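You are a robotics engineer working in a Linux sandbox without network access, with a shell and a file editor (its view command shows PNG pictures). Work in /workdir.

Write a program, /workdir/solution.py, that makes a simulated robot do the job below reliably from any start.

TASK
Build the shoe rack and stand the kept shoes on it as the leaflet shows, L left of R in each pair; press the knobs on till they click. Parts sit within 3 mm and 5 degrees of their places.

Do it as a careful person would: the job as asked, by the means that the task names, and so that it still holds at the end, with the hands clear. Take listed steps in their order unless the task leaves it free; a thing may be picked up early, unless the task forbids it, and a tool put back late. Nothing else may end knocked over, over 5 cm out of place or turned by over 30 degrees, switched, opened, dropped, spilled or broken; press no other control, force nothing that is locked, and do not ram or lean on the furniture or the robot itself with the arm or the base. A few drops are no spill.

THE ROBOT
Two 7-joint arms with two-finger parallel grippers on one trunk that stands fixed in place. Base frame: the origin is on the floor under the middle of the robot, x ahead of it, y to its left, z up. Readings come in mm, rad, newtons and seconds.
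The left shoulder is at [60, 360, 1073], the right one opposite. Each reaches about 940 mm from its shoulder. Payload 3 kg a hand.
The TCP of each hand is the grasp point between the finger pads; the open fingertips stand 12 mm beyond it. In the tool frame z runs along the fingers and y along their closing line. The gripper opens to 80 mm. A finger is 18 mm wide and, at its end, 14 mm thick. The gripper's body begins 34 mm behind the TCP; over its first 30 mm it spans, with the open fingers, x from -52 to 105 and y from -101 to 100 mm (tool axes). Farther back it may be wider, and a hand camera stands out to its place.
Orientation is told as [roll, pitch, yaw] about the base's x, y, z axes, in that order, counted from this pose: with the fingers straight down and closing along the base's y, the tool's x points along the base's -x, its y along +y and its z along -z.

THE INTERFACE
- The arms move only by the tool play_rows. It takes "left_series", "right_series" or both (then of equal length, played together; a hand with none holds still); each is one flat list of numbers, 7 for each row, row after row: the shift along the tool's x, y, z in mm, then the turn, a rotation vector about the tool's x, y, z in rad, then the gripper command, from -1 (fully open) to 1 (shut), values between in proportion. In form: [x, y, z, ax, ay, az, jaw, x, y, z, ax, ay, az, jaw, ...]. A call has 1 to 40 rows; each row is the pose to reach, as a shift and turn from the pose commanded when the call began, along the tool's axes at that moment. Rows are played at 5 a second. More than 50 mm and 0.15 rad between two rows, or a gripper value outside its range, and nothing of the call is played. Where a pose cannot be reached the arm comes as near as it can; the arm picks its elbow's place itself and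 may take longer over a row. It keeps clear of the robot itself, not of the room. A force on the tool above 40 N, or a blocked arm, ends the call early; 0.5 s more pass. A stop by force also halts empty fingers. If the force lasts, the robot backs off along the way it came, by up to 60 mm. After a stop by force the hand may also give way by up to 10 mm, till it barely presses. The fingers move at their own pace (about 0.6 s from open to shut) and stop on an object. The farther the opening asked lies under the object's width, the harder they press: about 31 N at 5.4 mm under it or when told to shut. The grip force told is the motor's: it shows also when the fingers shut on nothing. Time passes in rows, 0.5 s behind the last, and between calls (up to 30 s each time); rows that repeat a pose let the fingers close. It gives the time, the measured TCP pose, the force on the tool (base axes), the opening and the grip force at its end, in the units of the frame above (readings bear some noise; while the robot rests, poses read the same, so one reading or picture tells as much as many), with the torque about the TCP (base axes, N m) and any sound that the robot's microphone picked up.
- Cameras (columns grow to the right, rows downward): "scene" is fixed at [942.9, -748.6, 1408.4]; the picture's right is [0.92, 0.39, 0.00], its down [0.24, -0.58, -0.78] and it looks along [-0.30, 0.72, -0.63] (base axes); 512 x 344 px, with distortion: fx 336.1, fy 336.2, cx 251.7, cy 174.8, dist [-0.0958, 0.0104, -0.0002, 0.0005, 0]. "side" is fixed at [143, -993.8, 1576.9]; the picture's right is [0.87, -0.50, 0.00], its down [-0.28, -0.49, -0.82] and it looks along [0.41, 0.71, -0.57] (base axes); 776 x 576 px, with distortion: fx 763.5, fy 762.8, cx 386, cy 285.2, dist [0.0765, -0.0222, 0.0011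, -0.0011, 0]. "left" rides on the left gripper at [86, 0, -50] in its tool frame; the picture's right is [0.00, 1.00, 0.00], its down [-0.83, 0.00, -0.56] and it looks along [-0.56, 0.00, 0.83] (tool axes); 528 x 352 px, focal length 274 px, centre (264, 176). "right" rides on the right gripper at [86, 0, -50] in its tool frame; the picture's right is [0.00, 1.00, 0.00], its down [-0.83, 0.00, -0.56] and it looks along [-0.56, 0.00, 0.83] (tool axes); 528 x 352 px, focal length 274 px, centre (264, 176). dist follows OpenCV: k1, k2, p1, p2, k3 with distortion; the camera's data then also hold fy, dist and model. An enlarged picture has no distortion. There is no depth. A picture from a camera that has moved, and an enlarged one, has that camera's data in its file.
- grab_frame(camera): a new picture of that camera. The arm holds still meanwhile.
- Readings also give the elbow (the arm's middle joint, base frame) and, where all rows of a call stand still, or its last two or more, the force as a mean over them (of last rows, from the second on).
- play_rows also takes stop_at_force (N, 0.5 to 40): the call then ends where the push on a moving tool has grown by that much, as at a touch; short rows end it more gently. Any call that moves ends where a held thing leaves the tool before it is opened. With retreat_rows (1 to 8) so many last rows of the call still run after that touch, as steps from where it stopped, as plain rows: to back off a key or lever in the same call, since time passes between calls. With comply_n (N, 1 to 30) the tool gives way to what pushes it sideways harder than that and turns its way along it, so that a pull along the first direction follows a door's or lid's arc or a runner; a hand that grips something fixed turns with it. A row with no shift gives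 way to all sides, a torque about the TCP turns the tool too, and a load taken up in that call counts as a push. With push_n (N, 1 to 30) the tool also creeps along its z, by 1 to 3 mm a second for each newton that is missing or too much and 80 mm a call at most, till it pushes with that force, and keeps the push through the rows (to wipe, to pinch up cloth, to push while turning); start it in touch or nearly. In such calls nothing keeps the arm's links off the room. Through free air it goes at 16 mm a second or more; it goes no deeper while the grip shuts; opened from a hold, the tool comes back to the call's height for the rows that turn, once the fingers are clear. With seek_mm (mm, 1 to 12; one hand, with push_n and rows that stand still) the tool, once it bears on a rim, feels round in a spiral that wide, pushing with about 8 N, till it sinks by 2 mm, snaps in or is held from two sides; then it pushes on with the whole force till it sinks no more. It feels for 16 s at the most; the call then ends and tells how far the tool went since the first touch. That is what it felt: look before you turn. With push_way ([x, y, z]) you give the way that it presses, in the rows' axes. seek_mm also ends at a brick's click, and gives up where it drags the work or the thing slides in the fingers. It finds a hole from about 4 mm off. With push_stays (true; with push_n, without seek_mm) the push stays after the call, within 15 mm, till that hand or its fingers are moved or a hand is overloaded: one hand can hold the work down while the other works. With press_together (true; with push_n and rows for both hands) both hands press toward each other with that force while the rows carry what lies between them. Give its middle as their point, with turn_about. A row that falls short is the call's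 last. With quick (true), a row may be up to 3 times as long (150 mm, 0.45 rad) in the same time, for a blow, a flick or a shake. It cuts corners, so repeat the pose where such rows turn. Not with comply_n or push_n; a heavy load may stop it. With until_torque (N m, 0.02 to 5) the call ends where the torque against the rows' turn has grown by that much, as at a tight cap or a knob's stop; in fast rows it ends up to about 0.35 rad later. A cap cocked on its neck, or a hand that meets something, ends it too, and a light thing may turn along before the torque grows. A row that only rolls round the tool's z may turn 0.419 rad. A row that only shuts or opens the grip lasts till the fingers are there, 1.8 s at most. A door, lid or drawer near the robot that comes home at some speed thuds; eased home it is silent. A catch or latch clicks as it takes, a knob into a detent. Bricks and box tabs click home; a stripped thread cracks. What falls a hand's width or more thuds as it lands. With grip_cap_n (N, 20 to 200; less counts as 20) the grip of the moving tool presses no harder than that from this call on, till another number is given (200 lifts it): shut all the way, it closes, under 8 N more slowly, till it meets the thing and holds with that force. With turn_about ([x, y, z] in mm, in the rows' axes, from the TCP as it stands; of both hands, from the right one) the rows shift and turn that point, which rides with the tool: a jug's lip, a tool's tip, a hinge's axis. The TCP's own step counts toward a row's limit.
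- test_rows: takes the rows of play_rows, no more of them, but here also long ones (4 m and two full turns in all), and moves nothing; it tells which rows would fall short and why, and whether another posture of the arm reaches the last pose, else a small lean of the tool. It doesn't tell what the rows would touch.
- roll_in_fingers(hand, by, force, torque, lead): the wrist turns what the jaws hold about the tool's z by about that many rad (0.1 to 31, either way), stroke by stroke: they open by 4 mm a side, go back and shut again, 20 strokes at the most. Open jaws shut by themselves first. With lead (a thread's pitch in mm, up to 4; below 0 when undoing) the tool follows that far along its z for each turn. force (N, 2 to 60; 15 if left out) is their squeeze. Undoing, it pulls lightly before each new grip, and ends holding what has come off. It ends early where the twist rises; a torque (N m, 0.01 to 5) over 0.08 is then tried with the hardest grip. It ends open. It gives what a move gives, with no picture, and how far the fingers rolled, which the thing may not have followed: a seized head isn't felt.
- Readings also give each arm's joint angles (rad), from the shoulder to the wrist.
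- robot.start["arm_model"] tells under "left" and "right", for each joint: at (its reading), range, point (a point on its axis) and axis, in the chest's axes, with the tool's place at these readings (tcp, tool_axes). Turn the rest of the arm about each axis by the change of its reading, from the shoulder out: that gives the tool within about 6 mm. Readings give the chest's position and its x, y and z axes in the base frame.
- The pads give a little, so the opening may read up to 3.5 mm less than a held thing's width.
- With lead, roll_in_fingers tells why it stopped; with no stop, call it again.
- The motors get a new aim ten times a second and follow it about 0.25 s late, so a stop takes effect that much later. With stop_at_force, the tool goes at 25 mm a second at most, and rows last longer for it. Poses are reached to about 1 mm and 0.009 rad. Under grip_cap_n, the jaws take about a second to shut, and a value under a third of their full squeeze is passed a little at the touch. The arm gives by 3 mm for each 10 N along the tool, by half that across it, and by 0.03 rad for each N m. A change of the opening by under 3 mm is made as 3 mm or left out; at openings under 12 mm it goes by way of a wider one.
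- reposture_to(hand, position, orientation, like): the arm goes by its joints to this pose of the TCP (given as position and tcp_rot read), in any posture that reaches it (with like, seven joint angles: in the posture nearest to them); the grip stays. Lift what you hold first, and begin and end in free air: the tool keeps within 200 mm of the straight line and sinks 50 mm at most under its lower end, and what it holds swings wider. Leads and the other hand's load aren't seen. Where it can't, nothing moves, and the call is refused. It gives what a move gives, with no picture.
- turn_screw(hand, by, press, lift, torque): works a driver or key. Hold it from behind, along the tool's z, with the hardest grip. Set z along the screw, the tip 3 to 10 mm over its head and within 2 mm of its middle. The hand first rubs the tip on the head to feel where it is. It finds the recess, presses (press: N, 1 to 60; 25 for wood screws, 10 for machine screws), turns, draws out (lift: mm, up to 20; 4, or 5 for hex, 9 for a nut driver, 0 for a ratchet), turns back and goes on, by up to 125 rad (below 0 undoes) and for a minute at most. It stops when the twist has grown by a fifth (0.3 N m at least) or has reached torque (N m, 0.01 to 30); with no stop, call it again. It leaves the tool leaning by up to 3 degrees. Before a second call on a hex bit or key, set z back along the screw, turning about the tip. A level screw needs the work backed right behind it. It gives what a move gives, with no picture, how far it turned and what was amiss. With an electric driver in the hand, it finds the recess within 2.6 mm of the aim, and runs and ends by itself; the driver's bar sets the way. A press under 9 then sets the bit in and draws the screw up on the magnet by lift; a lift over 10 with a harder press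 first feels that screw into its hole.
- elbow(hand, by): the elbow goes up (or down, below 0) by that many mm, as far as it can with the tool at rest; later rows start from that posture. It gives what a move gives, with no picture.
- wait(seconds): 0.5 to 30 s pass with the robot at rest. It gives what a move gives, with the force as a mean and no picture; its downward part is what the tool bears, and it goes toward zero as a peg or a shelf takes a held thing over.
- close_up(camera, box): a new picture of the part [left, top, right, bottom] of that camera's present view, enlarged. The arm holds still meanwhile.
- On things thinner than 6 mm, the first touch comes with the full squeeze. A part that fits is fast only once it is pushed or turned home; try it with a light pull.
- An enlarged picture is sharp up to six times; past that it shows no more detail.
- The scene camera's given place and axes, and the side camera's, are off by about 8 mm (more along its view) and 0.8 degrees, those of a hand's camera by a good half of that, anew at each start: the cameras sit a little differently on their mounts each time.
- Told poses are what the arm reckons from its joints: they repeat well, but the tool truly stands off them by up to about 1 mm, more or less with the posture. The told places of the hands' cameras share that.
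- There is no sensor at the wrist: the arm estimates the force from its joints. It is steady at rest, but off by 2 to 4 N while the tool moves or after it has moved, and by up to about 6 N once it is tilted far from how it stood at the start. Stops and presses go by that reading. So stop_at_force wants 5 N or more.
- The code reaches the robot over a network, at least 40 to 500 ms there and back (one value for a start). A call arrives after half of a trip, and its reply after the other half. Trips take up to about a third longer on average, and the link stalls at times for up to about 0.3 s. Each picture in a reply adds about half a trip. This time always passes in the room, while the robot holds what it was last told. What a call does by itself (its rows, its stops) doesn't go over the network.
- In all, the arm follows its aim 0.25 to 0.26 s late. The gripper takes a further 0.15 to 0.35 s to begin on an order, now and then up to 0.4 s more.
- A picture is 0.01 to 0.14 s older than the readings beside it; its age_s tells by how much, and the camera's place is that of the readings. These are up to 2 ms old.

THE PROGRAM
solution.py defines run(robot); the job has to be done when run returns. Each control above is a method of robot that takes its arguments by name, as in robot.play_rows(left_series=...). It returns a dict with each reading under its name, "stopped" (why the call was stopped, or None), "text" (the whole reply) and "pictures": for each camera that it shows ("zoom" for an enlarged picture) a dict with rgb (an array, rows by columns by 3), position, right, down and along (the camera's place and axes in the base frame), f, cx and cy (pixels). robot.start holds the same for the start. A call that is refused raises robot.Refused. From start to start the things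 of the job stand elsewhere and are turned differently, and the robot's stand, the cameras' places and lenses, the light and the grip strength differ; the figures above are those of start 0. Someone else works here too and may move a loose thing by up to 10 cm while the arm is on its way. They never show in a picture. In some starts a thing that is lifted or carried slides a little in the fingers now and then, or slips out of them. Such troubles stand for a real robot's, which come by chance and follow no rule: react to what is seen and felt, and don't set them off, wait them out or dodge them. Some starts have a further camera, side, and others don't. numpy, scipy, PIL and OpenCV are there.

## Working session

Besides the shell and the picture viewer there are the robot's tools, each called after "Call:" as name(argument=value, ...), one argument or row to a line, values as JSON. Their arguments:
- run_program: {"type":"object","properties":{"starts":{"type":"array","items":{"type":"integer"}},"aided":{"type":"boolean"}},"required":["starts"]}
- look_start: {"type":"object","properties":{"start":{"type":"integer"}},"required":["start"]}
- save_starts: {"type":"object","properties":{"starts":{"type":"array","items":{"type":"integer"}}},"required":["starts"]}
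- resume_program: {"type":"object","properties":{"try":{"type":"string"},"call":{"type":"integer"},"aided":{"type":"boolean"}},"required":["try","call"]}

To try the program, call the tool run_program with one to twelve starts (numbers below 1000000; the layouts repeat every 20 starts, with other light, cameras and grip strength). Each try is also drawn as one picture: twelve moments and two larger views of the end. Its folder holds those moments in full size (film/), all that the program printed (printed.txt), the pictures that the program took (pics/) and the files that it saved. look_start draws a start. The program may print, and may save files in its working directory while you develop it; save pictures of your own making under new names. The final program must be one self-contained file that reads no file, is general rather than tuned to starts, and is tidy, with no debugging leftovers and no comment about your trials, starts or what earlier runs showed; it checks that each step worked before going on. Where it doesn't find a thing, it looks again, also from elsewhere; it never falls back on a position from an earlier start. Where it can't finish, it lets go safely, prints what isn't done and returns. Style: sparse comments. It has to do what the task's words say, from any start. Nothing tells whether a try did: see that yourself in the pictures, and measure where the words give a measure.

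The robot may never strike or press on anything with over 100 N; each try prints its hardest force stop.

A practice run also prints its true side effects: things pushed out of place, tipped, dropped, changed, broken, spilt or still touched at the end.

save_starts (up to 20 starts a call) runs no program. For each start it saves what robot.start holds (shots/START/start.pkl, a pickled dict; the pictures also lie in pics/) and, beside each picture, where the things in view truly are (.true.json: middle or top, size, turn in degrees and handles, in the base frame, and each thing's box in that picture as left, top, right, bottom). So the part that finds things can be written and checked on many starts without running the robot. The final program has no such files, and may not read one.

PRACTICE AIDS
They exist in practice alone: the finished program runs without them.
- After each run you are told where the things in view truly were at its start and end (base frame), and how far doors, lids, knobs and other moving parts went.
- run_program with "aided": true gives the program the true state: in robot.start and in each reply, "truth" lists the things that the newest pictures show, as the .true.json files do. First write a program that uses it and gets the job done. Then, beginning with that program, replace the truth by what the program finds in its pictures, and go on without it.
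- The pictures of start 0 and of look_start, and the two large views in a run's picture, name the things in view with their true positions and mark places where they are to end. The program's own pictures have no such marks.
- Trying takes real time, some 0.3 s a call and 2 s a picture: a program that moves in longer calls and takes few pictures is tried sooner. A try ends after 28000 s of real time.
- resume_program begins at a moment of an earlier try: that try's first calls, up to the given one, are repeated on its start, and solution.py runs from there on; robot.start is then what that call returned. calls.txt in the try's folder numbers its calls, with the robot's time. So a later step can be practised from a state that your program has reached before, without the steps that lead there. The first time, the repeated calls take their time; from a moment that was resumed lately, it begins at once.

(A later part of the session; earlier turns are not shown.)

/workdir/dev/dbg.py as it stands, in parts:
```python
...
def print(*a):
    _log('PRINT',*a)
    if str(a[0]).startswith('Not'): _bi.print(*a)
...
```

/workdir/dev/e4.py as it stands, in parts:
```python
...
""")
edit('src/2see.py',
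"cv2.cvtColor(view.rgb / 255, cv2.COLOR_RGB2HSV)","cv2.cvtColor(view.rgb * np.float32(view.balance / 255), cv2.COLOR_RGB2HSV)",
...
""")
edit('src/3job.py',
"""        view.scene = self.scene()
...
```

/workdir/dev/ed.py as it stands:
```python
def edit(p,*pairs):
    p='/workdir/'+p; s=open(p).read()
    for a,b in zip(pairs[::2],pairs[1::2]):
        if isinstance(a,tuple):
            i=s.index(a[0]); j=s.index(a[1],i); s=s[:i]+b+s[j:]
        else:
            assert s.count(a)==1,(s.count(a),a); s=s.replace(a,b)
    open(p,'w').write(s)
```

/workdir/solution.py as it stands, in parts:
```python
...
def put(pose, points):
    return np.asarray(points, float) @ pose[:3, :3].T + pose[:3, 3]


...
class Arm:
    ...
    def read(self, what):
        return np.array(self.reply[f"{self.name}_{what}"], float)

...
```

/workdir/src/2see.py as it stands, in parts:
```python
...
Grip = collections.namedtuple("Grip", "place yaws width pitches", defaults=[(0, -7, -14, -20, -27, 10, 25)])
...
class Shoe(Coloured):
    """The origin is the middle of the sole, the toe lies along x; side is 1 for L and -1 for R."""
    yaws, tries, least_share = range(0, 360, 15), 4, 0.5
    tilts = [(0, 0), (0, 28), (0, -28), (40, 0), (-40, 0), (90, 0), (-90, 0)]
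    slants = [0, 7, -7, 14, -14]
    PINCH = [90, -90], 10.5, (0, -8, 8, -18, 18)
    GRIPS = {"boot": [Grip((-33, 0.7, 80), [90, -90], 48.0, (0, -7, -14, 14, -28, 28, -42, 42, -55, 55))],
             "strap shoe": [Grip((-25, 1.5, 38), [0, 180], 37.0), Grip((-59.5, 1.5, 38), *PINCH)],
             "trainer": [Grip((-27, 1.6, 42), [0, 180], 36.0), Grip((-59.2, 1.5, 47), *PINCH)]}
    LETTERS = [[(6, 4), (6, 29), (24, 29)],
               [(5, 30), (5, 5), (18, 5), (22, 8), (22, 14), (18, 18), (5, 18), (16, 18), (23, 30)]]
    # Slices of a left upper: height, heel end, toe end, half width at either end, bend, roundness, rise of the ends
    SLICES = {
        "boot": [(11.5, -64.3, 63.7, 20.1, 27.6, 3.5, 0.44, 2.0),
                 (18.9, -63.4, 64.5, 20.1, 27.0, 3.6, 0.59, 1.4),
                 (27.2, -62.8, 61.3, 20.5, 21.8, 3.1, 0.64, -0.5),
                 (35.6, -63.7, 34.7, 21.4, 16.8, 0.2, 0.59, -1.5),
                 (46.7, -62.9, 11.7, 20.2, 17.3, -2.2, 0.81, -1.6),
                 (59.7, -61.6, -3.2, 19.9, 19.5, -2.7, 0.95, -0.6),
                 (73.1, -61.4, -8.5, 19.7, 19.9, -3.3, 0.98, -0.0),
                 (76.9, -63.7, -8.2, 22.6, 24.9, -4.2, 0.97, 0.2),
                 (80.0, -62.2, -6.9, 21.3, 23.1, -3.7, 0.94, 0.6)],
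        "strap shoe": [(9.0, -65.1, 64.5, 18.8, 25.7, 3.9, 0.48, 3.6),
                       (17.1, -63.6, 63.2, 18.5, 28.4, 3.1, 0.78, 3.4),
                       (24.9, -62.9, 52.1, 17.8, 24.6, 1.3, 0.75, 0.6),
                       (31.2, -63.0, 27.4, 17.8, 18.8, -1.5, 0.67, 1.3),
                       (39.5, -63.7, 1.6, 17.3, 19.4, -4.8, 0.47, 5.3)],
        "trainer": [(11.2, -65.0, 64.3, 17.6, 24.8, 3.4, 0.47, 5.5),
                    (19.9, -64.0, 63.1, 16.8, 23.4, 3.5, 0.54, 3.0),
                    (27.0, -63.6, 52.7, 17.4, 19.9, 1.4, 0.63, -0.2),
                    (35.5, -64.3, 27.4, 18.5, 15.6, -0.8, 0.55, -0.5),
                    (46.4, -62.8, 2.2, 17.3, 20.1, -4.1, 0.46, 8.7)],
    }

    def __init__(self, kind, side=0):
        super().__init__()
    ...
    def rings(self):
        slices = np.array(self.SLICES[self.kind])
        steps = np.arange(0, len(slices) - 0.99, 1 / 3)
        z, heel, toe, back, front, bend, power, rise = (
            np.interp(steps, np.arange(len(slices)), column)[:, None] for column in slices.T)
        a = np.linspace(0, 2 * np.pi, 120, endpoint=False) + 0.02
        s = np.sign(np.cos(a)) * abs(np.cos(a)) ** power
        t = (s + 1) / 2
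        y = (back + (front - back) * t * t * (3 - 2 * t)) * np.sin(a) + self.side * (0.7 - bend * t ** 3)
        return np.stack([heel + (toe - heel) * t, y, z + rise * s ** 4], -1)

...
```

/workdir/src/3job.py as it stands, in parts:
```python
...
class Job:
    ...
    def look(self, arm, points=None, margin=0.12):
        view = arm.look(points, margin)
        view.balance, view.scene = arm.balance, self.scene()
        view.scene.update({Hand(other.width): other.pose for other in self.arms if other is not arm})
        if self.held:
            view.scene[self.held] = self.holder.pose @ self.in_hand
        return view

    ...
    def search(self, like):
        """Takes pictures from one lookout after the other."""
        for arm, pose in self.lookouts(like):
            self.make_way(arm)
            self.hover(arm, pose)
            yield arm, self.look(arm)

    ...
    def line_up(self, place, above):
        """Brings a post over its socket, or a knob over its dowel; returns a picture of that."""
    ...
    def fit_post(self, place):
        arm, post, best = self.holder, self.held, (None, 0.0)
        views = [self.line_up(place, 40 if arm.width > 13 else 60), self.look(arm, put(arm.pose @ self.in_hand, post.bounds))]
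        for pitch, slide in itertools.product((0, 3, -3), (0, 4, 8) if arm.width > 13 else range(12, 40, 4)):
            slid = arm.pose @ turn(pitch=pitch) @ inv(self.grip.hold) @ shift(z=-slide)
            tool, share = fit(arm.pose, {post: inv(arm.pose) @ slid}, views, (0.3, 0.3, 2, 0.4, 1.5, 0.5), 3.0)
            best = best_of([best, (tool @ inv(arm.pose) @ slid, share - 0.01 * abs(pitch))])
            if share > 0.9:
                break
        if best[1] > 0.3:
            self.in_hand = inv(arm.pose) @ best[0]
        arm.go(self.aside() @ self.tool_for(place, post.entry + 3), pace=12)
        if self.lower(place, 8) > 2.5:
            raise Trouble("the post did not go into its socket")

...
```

```bash
cd /workdir && for r in 028_start86 024_start89 028_start96; do echo $r; grep -n "strap shoe R" runs/$r/log.txt | grep -v identify | head -30 | awk '{print $2}' | sort -un | tr '\n' ' '; echo; done; dev/lg 028_start86 335 385 | cut -c1-190 | grep -v 'sight strap shoe L'
```

```text
028_start86
341 343 361 363 375 380 382 394 396 398 410 430 446 
024_start89
290 292 311 313 325 331 333 345 365 384 405 
028_start96
282 284 304 306 318 324 326 338 358 374 
 339 fit296 rack [104] s0.84 [1.5 -1.6 -1.8] [0.1 -0. -0.2] err [0.9 -0.7] z -2.0 yaw -0.1 tilt 0.1/0
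 341 fit298 attempt-sight strap shoe R [105] s0.72 [1.2 0.1 0.] [-0. 0. -0.7] err [1.6 0.8] z -0.0 yaw -1.1 tilt 0.0/0
 343 fit301 attempt-sight strap shoe R [105, 106] s0.71 [-0.4 0.5 0.3] [0. 0. -1.5] err [1.2 0.5] z 0.6 yaw -1.5 tilt 0.0/0
 346 take-feel left [403.7, -211.7, 783.1] [0. 0. 1.] F [-1.1, 0.8, 0.5] w 52.7 0.1 t720 el [242 145 1237]
 347 take-jaws left [403.7, -211.3, 783.1] [0. 0. 1.] F [-1.1, 1.0, -0.1] w 37.8 24.0 t722 el [242 145 1237]
 350 lower-feel left [564.6, 199.1, 926.9] [0. 0. -1.] F [-0.9, 0.7, -0.3] w 37.8 24.5 TOUCH t735 el [184 323 1371]
 354 fit303 rack [107] s0.85 [-0.3 -0.3 -2.] [-0.3 0.2 -0.] err [0.5 -1.1] z -2.2 yaw -0.1 tilt 0.3/0
 355 fit304 attempt-inspect strap shoe L [108] s0.73 [1.1 -0.7 0.1] [0. -0. 0.3] err [2. 0.3] z -2.6 yaw -0.8 tilt 0.3/0
 359 fit305 rack [109] s0.88 [-1.2 0.6 -1.6] [-0. 0.3 -0.4] err [-0.6 -0.4] z -1.9 yaw -0.5 tilt 0.3/0
 361 fit307 attempt-sight strap shoe R [110] s0.76 [-1.1 1.4 0.1] [0. -0. -0.5] err [0.2 1.6] z -0.2 yaw -0.5 tilt 0.0/0
 361 fit308 attempt-sight strap shoe R [110] s0.72 [0.1 0.3 0.1] [0. -0. 0.] err [0.3 1.9] z -0.0 yaw -0.4 tilt 0.0/0
 363 fit310 attempt-sight strap shoe R [110, 111] s0.74 [-0. 0. 0.3] [0. -0. 0.] err [0.1 1.6] z 0.1 yaw -0.4 tilt 0.0/0
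 363 fit311 attempt-sight strap shoe R [111] s0.75 [-0.3 -0.1 0.1] [0. -0. -0.1] err [-0.2 1.5] z 0.3 yaw -0.5 tilt 0.1/0
 366 take-feel right [532.1, -128.3, 782.4] [0. -0. 85.] F [-2.6, -0.4, -0.6] w 26.0 0.0 t769 el [270 -292 1313]
 367 take-jaws right [531.9, -128.4, 782.4] [0. -0. 86.] F [-2.6, -0.2, 0.2] w 10.8 23.9 t771 el [270 -292 1314]
 370 lower-feel right [527.6, 134.9, 927.0] [1. -0. 89.] F [-2.0, 0.5, -0.7] w 10.8 23.8 TOUCH t782 el [257 -220 1293]
 374 fit312 rack [112] s0.87 [-0.2 -0.1 -1.7] [-0.2 0.3 -0.] err [-0.8 -0.5] z -2.0 yaw -0.5 tilt 0.4/0
 374 fit313 attempt-inspect strap shoe L [112] s0.71 [1.5 -0.2 -0.] [0. -0. 0.8] err [2.2 1.3] z -2.4 yaw -0.7 tilt 0.4/0
 375 fit314 attempt-inspect strap shoe R [113] s0.83 [1.9 4.3 0.3] [0. -0.1 5.] err [2. 0.7] z -1.9 yaw -0.5 tilt 0.4/0
 378 fit315 rack [114] s0.84 [1.6 -0.2 -2.] [0. 0.1 0.5] err [0.9 -0.7] z -2.3 yaw -0.1 tilt 0.1/0
 380 fit317 attempt-sight strap shoe R [115] s0.92 [1. -1.2 0.3] [0. -0.1 0.3] err [2.9 -0.5] z -1.6 yaw -0.2 tilt 0.1/0
 380 fit318 attempt-sight strap shoe R [115] s0.93 [-0.1 0. 0.2] [0. -0.1 0.] err [2.8 -0.5] z -1.4 yaw -0.2 tilt 0.1/0
 382 fit320 attempt-sight strap shoe R [115, 116] s0.91 [-0.7 -0.1 0.8] [-0. -0.1 -0.2] err [2.1 -0.6] z -0.8 yaw -0.4 tilt 0.1/0
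 382 fit321 attempt-sight strap shoe R [116] s0.94 [-0.6 -0. 0.5] [-0. -0. -0.3] err [1.6 -0.6] z -0.3 yaw -0.8 tilt 0.1/0
 385 take-feel left [564.1, 135.0, 924.0] [0. 0. 4.] F [-0.4, 2.0, -0.7] w 45.6 0.1 t814 el [200 309 1364]
```

```bash
cd /workdir && cat > dev/acc4.py <<'E'
import sys,glob,re,numpy as np,collections
np.set_printoptions(precision=1,suppress=True,linewidth=200)
A=collections.defaultdict(list)
for r in sorted(sum([glob.glob(f'/workdir/runs/{n}_start*') for n in sys.argv[1:]],[])):
    V={int(f.split('/v')[-1][:3]):f for f in glob.glob(r+'/v*.pk')}
    w=None; seen=set()
    for l in open(r+'/log.txt'):
        if 'lower-feel' in l: w=float(re.search(r' w ([\d.]+)',l)[1]); arm=l.split()[2]
        m=re.search(r'inspect (.* [LR]) \[(\d+)\] s([\d.]+) \[(.*?)\] \[(.*?)\]',l)
        if m and w and 'watch' not in V[int(m[2])]:
            if float(m[3])>0.5: A[m[1],'pinch' if w<15 else 'side',m[1] in seen].append([*np.array(m[4].split(),float)[:2],float(m[5].split()[2])])
            seen.add(m[1]); w=None
for k,v in sorted(A.items()): print(k,len(v),np.mean(v,0),np.std(v,0), np.array(v)[:,2] if k[1]=='pinch' else '')
E
python dev/acc4.py 024 028 021 022 023
```

```text
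('boot L', 'side', False) 39 [0.2 0.3 0.9] [0.8 0.6 0.5] 
('boot L', 'side', True) 4 [0.3 0.5 0.4] [1.2 0.2 0.5] 
('boot R', 'side', False) 39 [ 0.4 -0.9  0.1] [0.8 0.5 0.3] 
('boot R', 'side', True) 11 [ 0.4 -1.2 -0.5] [1.3 0.5 0.8] 
('strap shoe L', 'pinch', False) 1 [1.9 6.4 4.5] [0. 0. 0.] [4.5]
('strap shoe L', 'side', False) 30 [ 1.   0.2 -0.5] [0.9 0.9 0.6] 
('strap shoe L', 'side', True) 10 [ 0.6 -0.3 -0.6] [1.2 0.5 0.6] 
('strap shoe R', 'pinch', False) 29 [1.6 0.8 1.4] [0.8 2.2 2. ] [ 3.5  1.5  1.9  1.7  2.7  1.7 -1.  -5.   1.7  0.4  1.1  3.1  0.4 -0.8  3.3  0.3  0.1  4.5  0.2  5.   2.2 -0.7  4.6  0.8  2.7  2.9  2.3  0.   0.7]
('strap shoe R', 'side', False) 2 [2.2 1.3 1.1] [0.6 0.2 1.1] 
('strap shoe R', 'side', True) 23 [-0.   0.5  0.4] [1.  0.7 0.5] 
('trainer L', 'side', False) 31 [ 0.4 -0.2 -0.5] [1.3 0.8 1. ] 
('trainer L', 'side', True) 7 [-0.4 -0.6 -0.3] [0.6 0.7 1.1] 
('trainer R', 'pinch', False) 1 [2.1 2.  3.2] [0. 0. 0.] [3.2]
('trainer R', 'side', False) 30 [ 0.9 -0.3  0.2] [1.1 0.6 0.6] 
('trainer R', 'side', True) 8 [-0.1 -0.4 -0. ] [1.  0.7 0.4] 
```

```bash
cd /workdir && cp -r src /tmp/src_bak_$(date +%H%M) && python - <<'E'
import sys,re; sys.path.insert(0,'dev')
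from ed import edit
s=open('src/2see.py').read()
a=s.index('        "strap shoe": [(9.0'); b=s.index('        "trainer": [(11.2'); c=s.index('    }\n',b)
def sh(t,d):
    return re.sub(r'\(([\d.]+), (-[\d.]+), ([\d.]+),',lambda m:f'({m[1]}, {float(m[2])+d:.1f}, {float(m[3])+d:.1f},',t)
s=s[:a]+sh(s[a:b],0.6)+sh(s[b:c],0.8)+s[c:]
open('src/2see.py','w').write(s)
edit('src/2see.py','self.side * (0.7 - bend','self.side * (0.3 - bend',
 'Grip((-33, 0.7, 80)','Grip((-33, 0.3, 80)',
 'Grip((-25, 1.5, 38), [0, 180], 37.0), Grip((-59.5, 1.5, 38)','Grip((-24.5, 1.5, 38), [0, 180], 37.0), Grip((-59, 1.6, 38)',
 'Grip((-27, 1.6, 42), [0, 180], 36.0), Grip((-59.2, 1.5, 47)','Grip((-26, 1.6, 42), [0, 180], 36.0), Grip((-58.4, 1.6, 47)')
edit('src/3job.py','''        views = [self.line_up(place, 40 if arm.width > 13 else 60), self.look(arm, put(arm.pose @ self.in_hand, post.bounds))]
        for pitch, slide in itertools.product((0, 3, -3), (0, 4, 8) if arm.width > 13 else range(12, 40, 4)):
''','''        by_dowel = arm.width < 13
        views = [self.line_up(place, 60 if by_dowel else 40), self.look(arm, put(arm.pose @ self.in_hand, post.bounds))]
        for pitch, slide in itertools.product((0, 3, -3), range(12, 40, 4) if by_dowel else (0, 4, 8)):
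''')
E
diff /tmp/src_bak_*/2see.py src/2see.py | grep '^>' ; dev/mk.sh; awk 'length>120' solution.py; cat dev/drop.py dev/x20.py; OMP_NUM_THREADS=1 timeout 500 python dev/fake.py 3 2>&1 | tail -5
```

```text
>     GRIPS = {"boot": [Grip((-33, 0.3, 80), [90, -90], 48.0, (0, -7, -14, 14, -28, 28, -42, 42, -55, 55))],
>              "strap shoe": [Grip((-24.5, 1.5, 38), [0, 180], 37.0), Grip((-59, 1.6, 38), *PINCH)],
>              "trainer": [Grip((-26, 1.6, 42), [0, 180], 36.0), Grip((-58.4, 1.6, 47), *PINCH)]}
>         "strap shoe": [(9.0, -64.5, 65.1, 18.8, 25.7, 3.9, 0.48, 3.6),
>                        (17.1, -63.0, 63.8, 18.5, 28.4, 3.1, 0.78, 3.4),
>                        (24.9, -62.3, 52.7, 17.8, 24.6, 1.3, 0.75, 0.6),
>                        (31.2, -62.4, 28.0, 17.8, 18.8, -1.5, 0.67, 1.3),
>                        (39.5, -63.1, 2.2, 17.3, 19.4, -4.8, 0.47, 5.3)],
>         "trainer": [(11.2, -64.2, 65.1, 17.6, 24.8, 3.4, 0.47, 5.5),
>                     (19.9, -63.2, 63.9, 16.8, 23.4, 3.5, 0.54, 3.0),
>                     (27.0, -62.8, 53.5, 17.4, 19.9, 1.4, 0.63, -0.2),
>                     (35.5, -63.5, 28.2, 18.5, 15.6, -0.8, 0.55, -0.5),
>                     (46.4, -62.0, 3.0, 17.3, 20.1, -4.1, 0.46, 8.7)],
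>         y = (back + (front - back) * t * t * (3 - 2 * t)) * np.sin(a) + self.side * (0.3 - bend * t ** 3)

# forced drops: _WHEN(job, thing) -> mm of carry after which it falls, or None
_WHEN=[lambda J,t:None]; _LEFT=[None,None]; _ji=Job.__init__; _pl=Arm.play
def _jinit(s,r): _ji(s,r); _JOB[0]=s
Job.__init__=_jinit
def _play(a,poses,**k):
    J=_JOB[0]
    if J.holder is None: _LEFT[:]=None,None
    if J.holder is a and not k:
        if _LEFT[0] is None: _LEFT[:]=J.held,_WHEN[0](J,J.held)
        if _LEFT[1] is not None:
            d=np.cumsum([apart(p,q)[0] for p,q in zip([a.aim]+poses,poses)])
            hit=np.array([_LEFT[1](at(inv(J.base.pose)@p@J.in_hand)) for p in poses]) if callable(_LEFT[1]) else d>_LEFT[1]
            if hit.any():
                i=int(np.argmax(hit)); _LEFT[1]=None; _pl(a,poses[:i+1]); a.opening=max(a.width+6,14); _pl(a,[a.aim]*4); h=a.reply.get('heard'); a.opening=0; _pl(a,[shift(z=8)@a.aim]*4)
                _log('PRINT DROP',J.held,at(inv(J.base.pose)@a.pose@J.in_hand),a.width,h)
                return 'the held thing left the tool'
            if not callable(_LEFT[1]): _LEFT[1]-=d[-1]
    return _pl(a,poses,**k)
Arm.play=_play

_C=collections.Counter(); _R=[None]
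def _when(J,t):
    if _R[0] is None: _R[0]=np.random.default_rng(int(J.left.mount[0,3]*1000))
    r=_R[0]
    if not on_table(t): return None
    _C[str(t)]+=1; n=_C[str(t)]
    if isinstance(t,Shelf) and n<=3:
        y=r.uniform(*[(0,150),(240,330),(160,260)][n-1]); return lambda p:p[1]<y
    if isinstance(t,Shoe) and t.kind!='boot' and n==1: return r.uniform(100,520)
_WHEN[0]=_when
  !! hand hits shelf let_go
  !! hand hits shelf let_go
  !! hand hits shelf let_go
  !! hand hits shelf let_go
layout 3 errors 1 1 1 1 1 1 0 0 1 0 1 0 0 1 1 329 calls 97 pics 54 s
```

Call:
run_program(
  starts=[100,101,102,103,104,105,106,107,108,109,110,111],
)

```text
start 100: the program ran to its end; ended at 998 s after 452 calls; force stops 0; side effects: none; picture: runs/029_start100/film.png
truly, at the start (base frame, mm): shoe rack base middle [789.0, 9.0, 757.0], turned -92.0 degrees; slatted rack shelf middle [745.0, 428.0, 751.0], turned 59.0 degrees; rack post middle [618.0, 214.0, 823.0], turned -87.0 degrees; rack post middle [692.0, 217.0, 823.0], turned -87.0 degrees; rack post middle [767.0, 221.0, 823.0], turned -87.0 degrees; rack post middle [842.0, 225.0, 823.0], turned -87.0 degrees; toddler boot middle [791.0, -397.0, 784.0], turned -87.0 degrees; toddler boot middle [633.0, -227.0, 784.0], turned -94.0 degrees; toddler strap shoe middle [623.0, -303.0, 767.0], turned 91.0 degrees; toddler strap shoe middle [795.0, -230.0, 767.0], turned -93.0 degrees; toddler trainer middle [629.0, -394.0, 774.0], turned -95.0 degrees; toddler trainer middle [793.0, -313.0, 774.0], turned -89.0 degrees; rack knob middle [601.0, 47.0, 756.0], turned 93.0 degrees; rack knob middle [605.0, -7.0, 756.0], turned 93.0 degrees; rack knob middle [608.0, -60.0, 756.0],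 turned 93.0 degrees; rack knob middle [611.0, -114.0, 756.0], turned 93.0 degrees
truly, at the end (base frame, mm): shoe rack base middle [789.0, 9.0, 757.0], turned -92.0 degrees; slatted rack shelf middle [789.0, 9.0, 890.0], turned -2.0 degrees; rack post middle [853.0, -140.0, 835.0], turned 178.0 degrees; rack post middle [862.0, 154.0, 835.0], turned -92.0 degrees; rack post middle [717.0, -136.0, 835.0], turned -92.0 degrees; rack post middle [726.0, 158.0, 835.0], turned -92.0 degrees; toddler boot middle [791.0, 41.0, 801.0], turned -91.0 degrees; toddler boot middle [788.0, -22.0, 801.0], turned -92.0 degrees; toddler strap shoe middle [792.0, 108.0, 911.0], turned -92.0 degrees; toddler strap shoe middle [790.0, 45.0, 911.0], turned -91.0 degrees; toddler trainer middle [789.0, -26.0, 918.0], turned -92.0 degrees; toddler trainer middle [786.0, -89.0, 918.0], turned -92.0 degrees; rack knob middle [862.0, 154.0, 914.0], turned 152.0 degrees; rack knob middle [726.0, 158.0, 914.0], turned 86.0 degrees; rack knob middle [717.0, -136.0, 914.0], turned 118.0 degrees; rack knob middle [853.0, -140.0, 914.0], turned 62.0 degrees
Trouble: the base was not seen in one place from all sides
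Trouble: the fingers met something over the strap shoe L

start 101: the program ran to its end; ended at 918 s after 414 calls; force stops 0; side effects: none; picture: runs/029_start101/film.png
truly, at the start (base frame, mm): shoe rack base middle [656.0, 51.0, 757.0], turned -90.0 degrees; slatted rack shelf middle [629.0, 494.0, 751.0], turned 124.0 degrees; rack post middle [487.0, 262.0, 823.0], turned -89.0 degrees; rack post middle [562.0, 263.0, 823.0], turned -89.0 degrees; rack post middle [637.0, 265.0, 823.0], turned -89.0 degrees; rack post middle [712.0, 267.0, 823.0], turned -89.0 degrees; toddler boot middle [685.0, -346.0, 784.0], turned -86.0 degrees; toddler boot middle [523.0, -179.0, 784.0], turned -93.0 degrees; toddler strap shoe middle [523.0, -263.0, 767.0], turned -87.0 degrees; toddler strap shoe middle [685.0, -179.0, 767.0], turned -92.0 degrees; toddler trainer middle [523.0, -346.0, 774.0], turned -94.0 degrees; toddler trainer middle [685.0, -262.0, 774.0], turned -88.0 degrees; rack knob middle [499.0, 97.0, 756.0], turned 81.0 degrees; rack knob middle [491.0, 44.0, 756.0], turned 81.0 degrees; rack knob middle [483.0, -10.0, 756.0], turned 81.0 degrees; rack knob middle [475.0, -63.0, 756.0], turned 81.0 degrees
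truly, at the end (base frame, mm): shoe rack base middle [656.0, 51.0, 757.0], turned -90.0 degrees; slatted rack shelf middle [656.0, 51.0, 890.0], turned 0.0 degrees; rack post middle [725.0, -95.0, 835.0], turned -89.0 degrees; rack post middle [724.0, 199.0, 835.0], turned -90.0 degrees; rack post middle [589.0, -96.0, 835.0], turned -90.0 degrees; rack post middle [588.0, 198.0, 835.0], turned -90.0 degrees; toddler boot middle [655.0, 82.0, 801.0], turned -89.0 degrees; toddler boot middle [655.0, 20.0, 801.0], turned -90.0 degrees; toddler strap shoe middle [656.0, 150.0, 911.0], turned -90.0 degrees; toddler strap shoe middle [656.0, 86.0, 911.0], turned -88.0 degrees; toddler trainer middle [658.0, 16.0, 918.0], turned -89.0 degrees; toddler trainer middle [657.0, -47.0, 918.0], turned -90.0 degrees; rack knob middle [588.0, 198.0, 914.0], turned 41.0 degrees; rack knob middle [589.0, -96.0, 914.0], turned 115.0 degrees; rack knob middle [725.0, -95.0, 914.0], turned 112.0 degrees; white power plug middle [469.0, -643.0, 758.0], turned 0.0 degrees
Trouble: the strap shoe L is not where it was

start 102: the program ran to its end; ended at 839 s after 391 calls; force stops 0; side effects: none; picture: runs/029_start102/film.png
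truly, at the start (base frame, mm): shoe rack base middle [744.0, 13.0, 757.0], turned -90.0 degrees; slatted rack shelf middle [724.0, 377.0, 751.0], turned -92.0 degrees; rack post middle [604.0, 226.0, 823.0], turned -89.0 degrees; rack post middle [679.0, 227.0, 823.0], turned -89.0 degrees; rack post middle [754.0, 228.0, 823.0], turned -89.0 degrees; rack post middle [829.0, 230.0, 823.0], turned -89.0 degrees; toddler boot middle [791.0, -405.0, 784.0], turned -88.0 degrees; toddler boot middle [636.0, -231.0, 784.0], turned -95.0 degrees; toddler strap shoe middle [632.0, -315.0, 767.0], turned -89.0 degrees; toddler strap shoe middle [791.0, -227.0, 767.0], turned 103.0 degrees; toddler trainer middle [629.0, -398.0, 774.0], turned -96.0 degrees; toddler trainer middle [794.0, -321.0, 774.0], turned -90.0 degrees; rack knob middle [592.0, 85.0, 756.0], turned 91.0 degrees; rack knob middle [593.0, 31.0, 756.0], turned 91.0 degrees; rack knob middle [594.0, -23.0, 756.0], turned 91.0 degrees; rack knob middle [595.0, -77.0, 756.0], turned 91.0 degrees
truly, at the end (base frame, mm): shoe rack base middle [744.0, 13.0, 757.0], turned -90.0 degrees; slatted rack shelf middle [744.0, 12.0, 890.0], turned 180.0 degrees; rack post middle [812.0, -135.0, 835.0], turned 179.0 degrees; rack post middle [813.0, 159.0, 835.0], turned 0.0 degrees; rack post middle [676.0, -134.0, 835.0], turned 179.0 degrees; rack post middle [677.0, 160.0, 835.0], turned -90.0 degrees; toddler boot middle [743.0, 45.0, 801.0], turned -90.0 degrees; toddler boot middle [743.0, -20.0, 801.0], turned -90.0 degrees; toddler strap shoe middle [745.0, 111.0, 911.0], turned -90.0 degrees; toddler strap shoe middle [743.0, 48.0, 911.0], turned -90.0 degrees; toddler trainer middle [744.0, -24.0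, 918.0], turned -90.0 degrees; toddler trainer middle [745.0, -86.0, 918.0], turned -91.0 degrees; rack knob middle [813.0, 159.0, 914.0], turned 89.0 degrees; rack knob middle [677.0, 160.0, 914.0], turned 35.0 degrees; rack knob middle [676.0, -134.0, 914.0], turned 47.0 degrees; rack knob middle [812.0, -135.0, 914.0], turned 119.0 degrees
Trouble: no grip took the strap shoe R straight to its place

start 103: the program ran to its end; ended at 641 s after 286 calls; force stops 0; side effects: none; picture: runs/029_start103/film.png
truly, at the start (base frame, mm): shoe rack base middle [653.0, -47.0, 757.0], turned -92.0 degrees; slatted rack shelf middle [693.0, 367.0, 751.0], turned -95.0 degrees; rack post middle [498.0, 185.0, 823.0], turned -93.0 degrees; rack post middle [573.0, 182.0, 823.0], turned -93.0 degrees; rack post middle [648.0, 178.0, 823.0], turned -93.0 degrees; rack post middle [723.0, 175.0, 823.0], turned -93.0 degrees; toddler boot middle [691.0, -458.0, 784.0], turned -88.0 degrees; toddler boot middle [535.0, -285.0, 784.0], turned -95.0 degrees; toddler strap shoe middle [532.0, -369.0, 767.0], turned -89.0 degrees; toddler strap shoe middle [697.0, -291.0, 767.0], turned -94.0 degrees; toddler trainer middle [529.0, -452.0, 774.0], turned -96.0 degrees; toddler trainer middle [694.0, -374.0, 774.0], turned -90.0 degrees; rack knob middle [468.0, 7.0, 756.0], turned 98.0 degrees; rack knob middle [476.0, -46.0, 756.0], turned 98.0 degrees; rack knob middle [483.0, -100.0, 756.0], turned 98.0 degrees; rack knob middle [490.0, -153.0, 756.0], turned 98.0 degrees
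truly, at the end (base frame, mm): shoe rack base middle [653.0, -47.0, 757.0], turned -92.0 degrees; slatted rack shelf middle [690.0, 280.0, 763.0], turned -107.0 degrees; rack post middle [715.0, -197.0, 835.0], turned -92.0 degrees; rack post middle [727.0, 97.0, 835.0], turned -92.0 degrees; rack post middle [579.0, -191.0, 835.0], turned -92.0 degrees; rack post middle [591.0, 103.0, 835.0], turned -92.0 degrees; toddler boot middle [654.0, -17.0, 801.0], turned -92.0 degrees; toddler boot middle [652.0, -80.0, 801.0], turned -92.0 degrees; toddler strap shoe middle [532.0, -369.0, 767.0], turned -89.0 degrees; toddler strap shoe middle [697.0, -291.0, 767.0], turned -94.0 degrees; toddler trainer middle [529.0, -452.0, 774.0], turned -96.0 degrees; toddler trainer middle [694.0, -374.0, 774.0], turned -90.0 degrees; rack knob middle [468.0, 7.0, 756.0], turned 98.0 degrees; rack knob middle [476.0, -46.0, 756.0], turned 98.0 degrees; rack knob middle [483.0, -100.0, 756.0], turned 98.0 degrees; rack knob middle [490.0, -153.0, 756.0], turned 98.0 degrees
Trouble: the base was not seen in one place from all sides
Trouble: stopped in row 10 (left hand): the held thing left the tool; the commanded pose is now the measured one
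Trouble: the shelf is not where it was
Trouble: the shelf is not where it was
Trouble: the shelf is not where it was
Trouble: the shelf is not where it was
Trouble: the shelf is not where it was
Trouble: the shelf is not where it was
Trouble: the shelf is not where it was
Not done: shelf, knob, knob, knob, knob, strap shoe L, strap shoe R, trainer L, trainer R

start 104: the program ran to its end; ended at 1000 s after 464 calls; force stops 0; side effects: none; picture: runs/029_start104/film.png
truly, at the start (base frame, mm): shoe rack base middle [699.0, 69.0, 757.0], turned -90.0 degrees; slatted rack shelf middle [710.0, 480.0, 751.0], turned 105.0 degrees; rack post middle [544.0, 280.0, 823.0], turned -88.0 degrees; rack post middle [619.0, 283.0, 823.0], turned -88.0 degrees; rack post middle [694.0, 286.0, 823.0], turned -88.0 degrees; rack post middle [769.0, 288.0, 823.0], turned -88.0 degrees; toddler boot middle [745.0, -343.0, 784.0], turned -86.0 degrees; toddler boot middle [584.0, -176.0, 784.0], turned -93.0 degrees; toddler strap shoe middle [583.0, -260.0, 767.0], turned -87.0 degrees; toddler strap shoe middle [746.0, -177.0, 767.0], turned -92.0 degrees; toddler trainer middle [583.0, -343.0, 774.0], turned -94.0 degrees; toddler trainer middle [745.0, -260.0, 774.0], turned -88.0 degrees; rack knob middle [548.0, 122.0, 756.0], turned 90.0 degrees; rack knob middle [547.0, 68.0, 756.0], turned 90.0 degrees; rack knob middle [547.0, 14.0, 756.0], turned 90.0 degrees; rack knob middle [547.0, -40.0, 756.0], turned 90.0 degrees
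truly, at the end (base frame, mm): shoe rack base middle [699.0, 69.0, 757.0], turned -90.0 degrees; slatted rack shelf middle [699.0, 69.0, 890.0], turned 0.0 degrees; rack post middle [768.0, -78.0, 835.0], turned -90.0 degrees; rack post middle [767.0, 216.0, 835.0], turned -90.0 degrees; rack post middle [632.0, -79.0, 835.0], turned -90.0 degrees; rack post middle [631.0, 215.0, 835.0], turned -90.0 degrees; toddler boot middle [697.0, 100.0, 801.0], turned -89.0 degrees; toddler boot middle [698.0, 36.0, 801.0], turned -90.0 degrees; toddler strap shoe middle [699.0, 167.0, 911.0], turned -90.0 degrees; toddler strap shoe middle [699.0, 105.0, 911.0], turned -90.0 degrees; toddler trainer middle [699.0, 33.0, 918.0], turned -89.0 degrees; toddler trainer middle [700.0, -30.0, 918.0], turned -89.0 degrees; rack knob middle [767.0, 216.0, 914.0], turned 35.0 degrees; rack knob middle [631.0, 215.0, 914.0], turned 34.0 degrees; rack knob middle [632.0, -79.0, 914.0], turned 0.0 degrees; rack knob middle [768.0, -78.0, 914.0], turned 120.0 degrees
Trouble: the post did not go into its socket
Trouble: the post did not go into its socket
Trouble: stopped in row 4 (left hand): the held thing left the tool; the commanded pose is now the measured one
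Trouble: stopped in row 6 (left hand): the held thing left the tool; the commanded pose is now the measured one

start 105: the program ran to its end; ended at 845 s after 410 calls; force stops 0; side effects: none; picture: runs/029_start105/film.png
truly, at the start (base frame, mm): shoe rack base middle [685.0, 49.0, 757.0], turned -89.0 degrees; slatted rack shelf middle [676.0, 472.0, 751.0], turned -114.0 degrees; rack post middle [490.0, 287.0, 823.0], turned -90.0 degrees; rack post middle [565.0, 287.0, 823.0], turned -90.0 degrees; rack post middle [640.0, 287.0, 823.0], turned -90.0 degrees; rack post middle [715.0, 287.0, 823.0], turned -90.0 degrees; toddler boot middle [669.0, -345.0, 784.0], turned -85.0 degrees; toddler boot middle [504.0, -181.0, 784.0], turned -92.0 degrees; toddler strap shoe middle [506.0, -265.0, 767.0], turned -86.0 degrees; toddler strap shoe middle [666.0, -179.0, 767.0], turned -91.0 degrees; toddler trainer middle [507.0, -348.0, 774.0], turned -93.0 degrees; toddler trainer middle [668.0, -262.0, 774.0], turned -87.0 degrees; rack knob middle [502.0, 147.0, 756.0], turned 88.0 degrees; rack knob middle [500.0, 93.0, 756.0], turned 88.0 degrees; rack knob middle [498.0, 39.0, 756.0], turned 88.0 degrees; rack knob middle [495.0, -15.0, 756.0], turned 88.0 degrees
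truly, at the end (base frame, mm): shoe rack base middle [685.0, 49.0, 757.0], turned -89.0 degrees; slatted rack shelf middle [686.0, 49.0, 890.0], turned -179.0 degrees; rack post middle [756.0, -97.0, 835.0], turned -89.0 degrees; rack post middle [752.0, 197.0, 835.0], turned -89.0 degrees; rack post middle [619.0, -99.0, 835.0], turned -90.0 degrees; rack post middle [616.0, 195.0, 835.0], turned -89.0 degrees; toddler boot middle [684.0, 80.0, 801.0], turned -89.0 degrees; toddler boot middle [686.0, 16.0, 801.0], turned -90.0 degrees; toddler strap shoe middle [684.0, 148.0, 911.0], turned -89.0 degrees; toddler strap shoe middle [683.0, 85.0, 911.0], turned -89.0 degrees; toddler trainer middle [687.0, 13.0, 918.0], turned -89.0 degrees; toddler trainer middle [687.0, -50.0, 918.0], turned -89.0 degrees; rack knob middle [752.0, 197.0, 914.0], turned 57.0 degrees; rack knob middle [616.0, 195.0, 914.0], turned 86.0 degrees; rack knob middle [619.0, -99.0, 914.0], turned 61.0 degrees; rack knob middle [756.0, -97.0, 914.0], turned 61.0 degrees

start 106: the program ran to its end; ended at 821 s after 392 calls; force stops 0; side effects: none; picture: runs/029_start106/film.png
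truly, at the start (base frame, mm): shoe rack base middle [586.0, 100.0, 757.0], turned -91.0 degrees; slatted rack shelf middle [521.0, 493.0, 751.0], turned -100.0 degrees; rack post middle [417.0, 333.0, 823.0], turned -94.0 degrees; rack post middle [492.0, 329.0, 823.0], turned -94.0 degrees; rack post middle [567.0, 324.0, 823.0], turned -94.0 degrees; rack post middle [642.0, 320.0, 823.0], turned -94.0 degrees; toddler boot middle [587.0, -299.0, 784.0], turned -88.0 degrees; toddler boot middle [430.0, -127.0, 784.0], turned -95.0 degrees; toddler strap shoe middle [427.0, -211.0, 767.0], turned -89.0 degrees; toddler strap shoe middle [592.0, -132.0, 767.0], turned -94.0 degrees; toddler trainer middle [425.0, -294.0, 774.0], turned -96.0 degrees; toddler trainer middle [589.0, -215.0, 774.0], turned -90.0 degrees; rack knob middle [430.0, 200.0, 756.0], turned 81.0 degrees; rack knob middle [422.0, 146.0, 756.0], turned 81.0 degrees; rack knob middle [414.0, 93.0, 756.0], turned 81.0 degrees; rack knob middle [405.0, 40.0, 756.0], turned 81.0 degrees
truly, at the end (base frame, mm): shoe rack base middle [586.0, 100.0, 757.0], turned -91.0 degrees; slatted rack shelf middle [586.0, 100.0, 890.0], turned 179.0 degrees; rack post middle [651.0, -48.0, 835.0], turned -92.0 degrees; rack post middle [657.0, 246.0, 835.0], turned -91.0 degrees; rack post middle [515.0, -46.0, 835.0], turned -91.0 degrees; rack post middle [521.0, 248.0, 835.0], turned -91.0 degrees; toddler boot middle [587.0, 131.0, 801.0], turned -90.0 degrees; toddler boot middle [585.0, 67.0, 801.0], turned -91.0 degrees; toddler strap shoe middle [588.0, 199.0, 911.0], turned -91.0 degrees; toddler strap shoe middle [586.0, 136.0, 911.0], turned -91.0 degrees; toddler trainer middle [586.0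, 64.0, 918.0], turned -91.0 degrees; toddler trainer middle [584.0, 1.0, 918.0], turned -91.0 degrees; rack knob middle [657.0, 246.0, 914.0], turned 57.0 degrees; rack knob middle [521.0, 248.0, 914.0], turned 49.0 degrees; rack knob middle [515.0, -46.0, 914.0], turned 21.0 degrees; rack knob middle [651.0, -48.0, 914.0], turned 19.0 degrees

start 107: the program ran to its end; ended at 985 s after 406 calls; force stops 0; side effects: none; picture: runs/029_start107/film.png
truly, at the start (base frame, mm): shoe rack base middle [672.0, 49.0, 757.0], turned -89.0 degrees; slatted rack shelf middle [654.0, 493.0, 751.0], turned 118.0 degrees; rack post middle [511.0, 268.0, 823.0], turned -87.0 degrees; rack post middle [586.0, 273.0, 823.0], turned -87.0 degrees; rack post middle [661.0, 277.0, 823.0], turned -87.0 degrees; rack post middle [735.0, 281.0, 823.0], turned -87.0 degrees; toddler boot middle [689.0, -353.0, 784.0], turned -86.0 degrees; toddler boot middle [527.0, -186.0, 784.0], turned -93.0 degrees; toddler strap shoe middle [527.0, -270.0, 767.0], turned -87.0 degrees; toddler strap shoe middle [689.0, -186.0, 767.0], turned -92.0 degrees; toddler trainer middle [527.0, -353.0, 774.0], turned -94.0 degrees; toddler trainer middle [689.0, -269.0, 774.0], turned -88.0 degrees; rack knob middle [517.0, 159.0, 756.0], turned 86.0 degrees; rack knob middle [513.0, 105.0, 756.0], turned 86.0 degrees; rack knob middle [509.0, 51.0, 756.0], turned 86.0 degrees; rack knob middle [505.0, -3.0, 756.0], turned 86.0 degrees
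truly, at the end (base frame, mm): shoe rack base middle [672.0, 49.0, 757.0], turned -89.0 degrees; slatted rack shelf middle [671.0, 49.0, 890.0], turned 1.0 degrees; rack post middle [742.0, -97.0, 835.0], turned -89.0 degrees; rack post middle [605.0, -99.0, 835.0], turned -89.0 degrees; rack post middle [602.0, 196.0, 835.0], turned -90.0 degrees; toddler boot middle [671.0, 81.0, 801.0], turned -89.0 degrees; toddler boot middle [672.0, 17.0, 801.0], turned -89.0 degrees; toddler strap shoe middle [671.0, 148.0, 911.0], turned -89.0 degrees; toddler strap shoe middle [671.0, 86.0, 911.0], turned -89.0 degrees; toddler trainer middle [672.0, 14.0, 918.0], turned -89.0 degrees; toddler trainer middle [673.0, -49.0, 918.0], turned -89.0 degrees; rack knob middle [738.0, 197.0, 914.0], turned 48.0 degrees; rack knob middle [602.0, 196.0, 914.0], turned 26.0 degrees; rack knob middle [605.0, -99.0, 914.0], turned 27.0 degrees; rack knob middle [741.0, -97.0, 914.0], turned 108.0 degrees; white power plug middle [469.0, -643.0, 758.0], turned 0.0 degrees

start 108: the program ran to its end; ended at 947 s after 427 calls; force stops 1, the hardest at 40 N; side effects: none; picture: runs/029_start108/film.png
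truly, at the start (base frame, mm): shoe rack base middle [712.0, 105.0, 757.0], turned -84.0 degrees; slatted rack shelf middle [677.0, 522.0, 751.0], turned 105.0 degrees; rack post middle [532.0, 326.0, 823.0], turned -89.0 degrees; rack post middle [607.0, 327.0, 823.0], turned -89.0 degrees; rack post middle [682.0, 328.0, 823.0], turned -89.0 degrees; rack post middle [757.0, 329.0, 823.0], turned -89.0 degrees; toddler boot middle [739.0, -303.0, 784.0], turned -86.0 degrees; toddler boot middle [577.0, -136.0, 784.0], turned -93.0 degrees; toddler strap shoe middle [577.0, -220.0, 767.0], turned -87.0 degrees; toddler strap shoe middle [739.0, -136.0, 767.0], turned -92.0 degrees; toddler trainer middle [577.0, -303.0, 774.0], turned -94.0 degrees; toddler trainer middle [739.0, -219.0, 774.0], turned -88.0 degrees; rack knob middle [529.0, 146.0, 756.0], turned 87.0 degrees; rack knob middle [526.0, 92.0, 756.0], turned 87.0 degrees; rack knob middle [524.0, 38.0, 756.0], turned 87.0 degrees; rack knob middle [521.0, -16.0, 756.0], turned 87.0 degrees
truly, at the end (base frame, mm): shoe rack base middle [712.0, 105.0, 757.0], turned -84.0 degrees; slatted rack shelf middle [713.0, 105.0, 890.0], turned 6.0 degrees; rack post middle [796.0, -33.0, 835.0], turned -172.0 degrees; rack post middle [763.0, 258.0, 835.0], turned -84.0 degrees; rack post middle [661.0, -49.0, 835.0], turned -85.0 degrees; rack post middle [628.0, 243.0, 835.0], turned -84.0 degrees; toddler boot middle [709.0, 137.0, 801.0], turned -82.0 degrees; toddler boot middle [716.0, 72.0, 801.0], turned -85.0 degrees; toddler strap shoe middle [701.0, 203.0, 911.0], turned -83.0 degrees; toddler strap shoe middle [707.0, 140.0, 911.0], turned -83.0 degrees; toddler trainer middle [715.0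, 69.0, 918.0], turned -83.0 degrees; toddler trainer middle [723.0, 6.0, 918.0], turned -84.0 degrees; rack knob middle [764.0, 258.0, 914.0], turned 67.0 degrees; rack knob middle [628.0, 243.0, 914.0], turned 66.0 degrees; rack knob middle [661.0, -49.0, 914.0], turned 90.0 degrees; rack knob middle [796.0, -33.0, 914.0], turned 62.0 degrees
Trouble: stopped in row 5 (left hand): the force on the tool passed its limit at 40 N (the readings are from after the stop); the commanded pose is now the measured one

start 109: the program ran to its end; ended at 848 s after 409 calls; force stops 0; side effects: none; picture: runs/029_start109/film.png
truly, at the start (base frame, mm): shoe rack base middle [705.0, 58.0, 757.0], turned -96.0 degrees; slatted rack shelf middle [611.0, 502.0, 751.0], turned 29.0 degrees; rack post middle [552.0, 276.0, 823.0], turned -90.0 degrees; rack post middle [627.0, 276.0, 823.0], turned -90.0 degrees; rack post middle [702.0, 275.0, 823.0], turned -90.0 degrees; rack post middle [777.0, 275.0, 823.0], turned -90.0 degrees; toddler boot middle [738.0, -353.0, 784.0], turned -88.0 degrees; toddler boot middle [582.0, -181.0, 784.0], turned -95.0 degrees; toddler strap shoe middle [579.0, -265.0, 767.0], turned -89.0 degrees; toddler strap shoe middle [744.0, -186.0, 767.0], turned -94.0 degrees; toddler trainer middle [576.0, -348.0, 774.0], turned -96.0 degrees; toddler trainer middle [741.0, -269.0, 774.0], turned -90.0 degrees; rack knob middle [517.0, 110.0, 756.0], turned 87.0 degrees; rack knob middle [515.0, 56.0, 756.0], turned 87.0 degrees; rack knob middle [512.0, 2.0, 756.0], turned 87.0 degrees; rack knob middle [509.0, -52.0, 756.0], turned 87.0 degrees
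truly, at the end (base frame, mm): shoe rack base middle [705.0, 58.0, 757.0], turned -96.0 degrees; slatted rack shelf middle [705.0, 58.0, 890.0], turned -6.0 degrees; rack post middle [757.0, -96.0, 835.0], turned -97.0 degrees; rack post middle [789.0, 197.0, 835.0], turned -96.0 degrees; rack post middle [622.0, -81.0, 835.0], turned -97.0 degrees; rack post middle [654.0, 211.0, 835.0], turned -96.0 degrees; toddler boot middle [709.0, 89.0, 801.0], turned -95.0 degrees; toddler boot middle [702.0, 25.0, 801.0], turned -97.0 degrees; toddler strap shoe middle [717.0, 156.0, 911.0], turned -97.0 degrees; toddler strap shoe middle [709.0, 94.0, 911.0], turned -96.0 degrees; toddler trainer middle [702.0, 23.0, 918.0], turned -96.0 degrees; toddler trainer middle [695.0, -40.0, 918.0], turned -97.0 degrees; rack knob middle [789.0, 197.0, 914.0], turned 82.0 degrees; rack knob middle [654.0, 211.0, 914.0], turned 104.0 degrees; rack knob middle [622.0, -81.0, 914.0], turned 50.0 degrees; rack knob middle [757.0, -96.0, 914.0], turned 20.0 degrees

start 110: the program ran to its end; ended at 828 s after 380 calls; force stops 0; side effects: none; picture: runs/029_start110/film.png
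truly, at the start (base frame, mm): shoe rack base middle [705.0, 48.0, 757.0], turned -90.0 degrees; slatted rack shelf middle [648.0, 498.0, 751.0], turned -15.0 degrees; rack post middle [560.0, 262.0, 823.0], turned -88.0 degrees; rack post middle [635.0, 264.0, 823.0], turned -88.0 degrees; rack post middle [710.0, 266.0, 823.0], turned -88.0 degrees; rack post middle [785.0, 268.0, 823.0], turned -88.0 degrees; toddler boot middle [739.0, -353.0, 784.0], turned -86.0 degrees; toddler boot middle [577.0, -186.0, 784.0], turned -93.0 degrees; toddler strap shoe middle [577.0, -270.0, 767.0], turned -87.0 degrees; toddler strap shoe middle [739.0, -186.0, 767.0], turned -92.0 degrees; toddler trainer middle [577.0, -353.0, 774.0], turned -94.0 degrees; toddler trainer middle [739.0, -269.0, 774.0], turned -88.0 degrees; rack knob middle [529.0, 84.0, 756.0], turned 92.0 degrees; rack knob middle [531.0, 30.0, 756.0], turned 92.0 degrees; rack knob middle [532.0, -24.0, 756.0], turned 92.0 degrees; rack knob middle [534.0, -78.0, 756.0], turned 92.0 degrees
truly, at the end (base frame, mm): shoe rack base middle [705.0, 48.0, 757.0], turned -90.0 degrees; slatted rack shelf middle [704.0, 47.0, 890.0], turned 0.0 degrees; rack post middle [772.0, -100.0, 835.0], turned -91.0 degrees; rack post middle [774.0, 194.0, 835.0], turned -90.0 degrees; rack post middle [636.0, -99.0, 835.0], turned -90.0 degrees; rack post middle [638.0, 195.0, 835.0], turned -90.0 degrees; toddler boot middle [704.0, 78.0, 801.0], turned -89.0 degrees; toddler boot middle [704.0, 16.0, 801.0], turned -91.0 degrees; toddler strap shoe middle [706.0, 146.0, 911.0], turned -91.0 degrees; toddler strap shoe middle [704.0, 82.0, 911.0], turned -90.0 degrees; toddler trainer middle [705.0, 12.0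, 918.0], turned -90.0 degrees; toddler trainer middle [705.0, -52.0, 918.0], turned -90.0 degrees; rack knob middle [774.0, 194.0, 914.0], turned 60.0 degrees; rack knob middle [638.0, 195.0, 914.0], turned 62.0 degrees; rack knob middle [636.0, -99.0, 914.0], turned 32.0 degrees; rack knob middle [772.0, -100.0, 914.0], turned 109.0 degrees

start 111: the program ran to its end; ended at 864 s after 388 calls; force stops 0; side effects: none; picture: runs/029_start111/film.png
truly, at the start (base frame, mm): shoe rack base middle [623.0, -57.0, 757.0], turned -96.0 degrees; slatted rack shelf middle [578.0, 340.0, 751.0], turned 98.0 degrees; rack post middle [438.0, 183.0, 823.0], turned -88.0 degrees; rack post middle [513.0, 186.0, 823.0], turned -88.0 degrees; rack post middle [588.0, 189.0, 823.0], turned -88.0 degrees; rack post middle [663.0, 193.0, 823.0], turned -88.0 degrees; toddler boot middle [626.0, -457.0, 784.0], turned -86.0 degrees; toddler boot middle [465.0, -289.0, 784.0], turned -93.0 degrees; toddler strap shoe middle [465.0, -373.0, 767.0], turned -87.0 degrees; toddler strap shoe middle [627.0, -290.0, 767.0], turned -92.0 degrees; toddler trainer middle [464.0, -456.0, 774.0], turned -94.0 degrees; toddler trainer middle [627.0, -373.0, 774.0], turned -88.0 degrees; rack knob middle [434.0, 15.0, 756.0], turned 88.0 degrees; rack knob middle [432.0, -39.0, 756.0], turned 88.0 degrees; rack knob middle [431.0, -93.0, 756.0], turned 88.0 degrees; rack knob middle [429.0, -147.0, 756.0], turned 88.0 degrees
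truly, at the end (base frame, mm): shoe rack base middle [623.0, -57.0, 757.0], turned -96.0 degrees; slatted rack shelf middle [622.0, -57.0, 890.0], turned -6.0 degrees; rack post middle [676.0, -210.0, 835.0], turned -95.0 degrees; rack post middle [705.0, 83.0, 835.0], turned -96.0 degrees; rack post middle [541.0, -197.0, 835.0], turned -96.0 degrees; rack post middle [570.0, 96.0, 835.0], turned -96.0 degrees; toddler boot middle [626.0, -26.0, 801.0], turned -94.0 degrees; toddler boot middle [620.0, -89.0, 801.0], turned -95.0 degrees; toddler strap shoe middle [631.0, 41.0, 911.0], turned -95.0 degrees; toddler strap shoe middle [626.0, -21.0, 911.0], turned -95.0 degrees; toddler trainer middle [619.0, -92.0, 918.0], turned -95.0 degrees; toddler trainer middle [613.0, -156.0, 918.0], turned -96.0 degrees; rack knob middle [705.0, 83.0, 914.0], turned 115.0 degrees; rack knob middle [570.0, 96.0, 914.0], turned 79.0 degrees; rack knob middle [541.0, -197.0, 914.0], turned 88.0 degrees; rack knob middle [676.0, -210.0, 914.0], turned 109.0 degrees
Trouble: stopped in row 8 (left hand): the arm was blocked (forearm on something outside); the commanded pose is now the measured one
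```

```bash
cd /workdir; head -c 600 runs/029_start108/calls.txt; grep -n -i -B6 -A3 "limit" runs/029_start108/calls.txt | cut -c1-260 | head -30; echo; grep -n -i -B6 -A3 "blocked" runs/029_start111/calls.txt | cut -c1-260 | head -30; ls runs/029_start108/pics | head
```

```text
1 2.2 s play_rows
2 2.4 s grab_frame
3 3.3 s close_up
4 3.5 s close_up
5 5.9 s play_rows
6 6.0 s close_up
7 8.6 s play_rows
8 11.0 s play_rows
9 11.2 s grab_frame
10 12.0 s close_up
11 12.2 s close_up
12 14.8 s play_rows
13 15.0 s close_up
14 17.3 s play_rows
15 17.7 s grab_frame
16 18.6 s close_up
17 22.2 s play_rows
18 25.3 s play_rows
19 25.5 s grab_frame
20 32.5 s play_rows
21 32.6 s close_up
22 38.0 s play_rows
23 39.8 s play_rows
24 40.0 s close_up
25 43.7 s play_rows
26 43.9 s close_up
27 48.4 s play_rows
28 51.1 s play_rows
29 57.0 s play_rows
30 57.2 s close_up
31 62.5 s play_rows
32 
000_left.json
000_left.png
000_right.json
000_right.png
000_scene.json
000_scene.png
000_side.json
000_side.png
002_left.json
002_left.png
```

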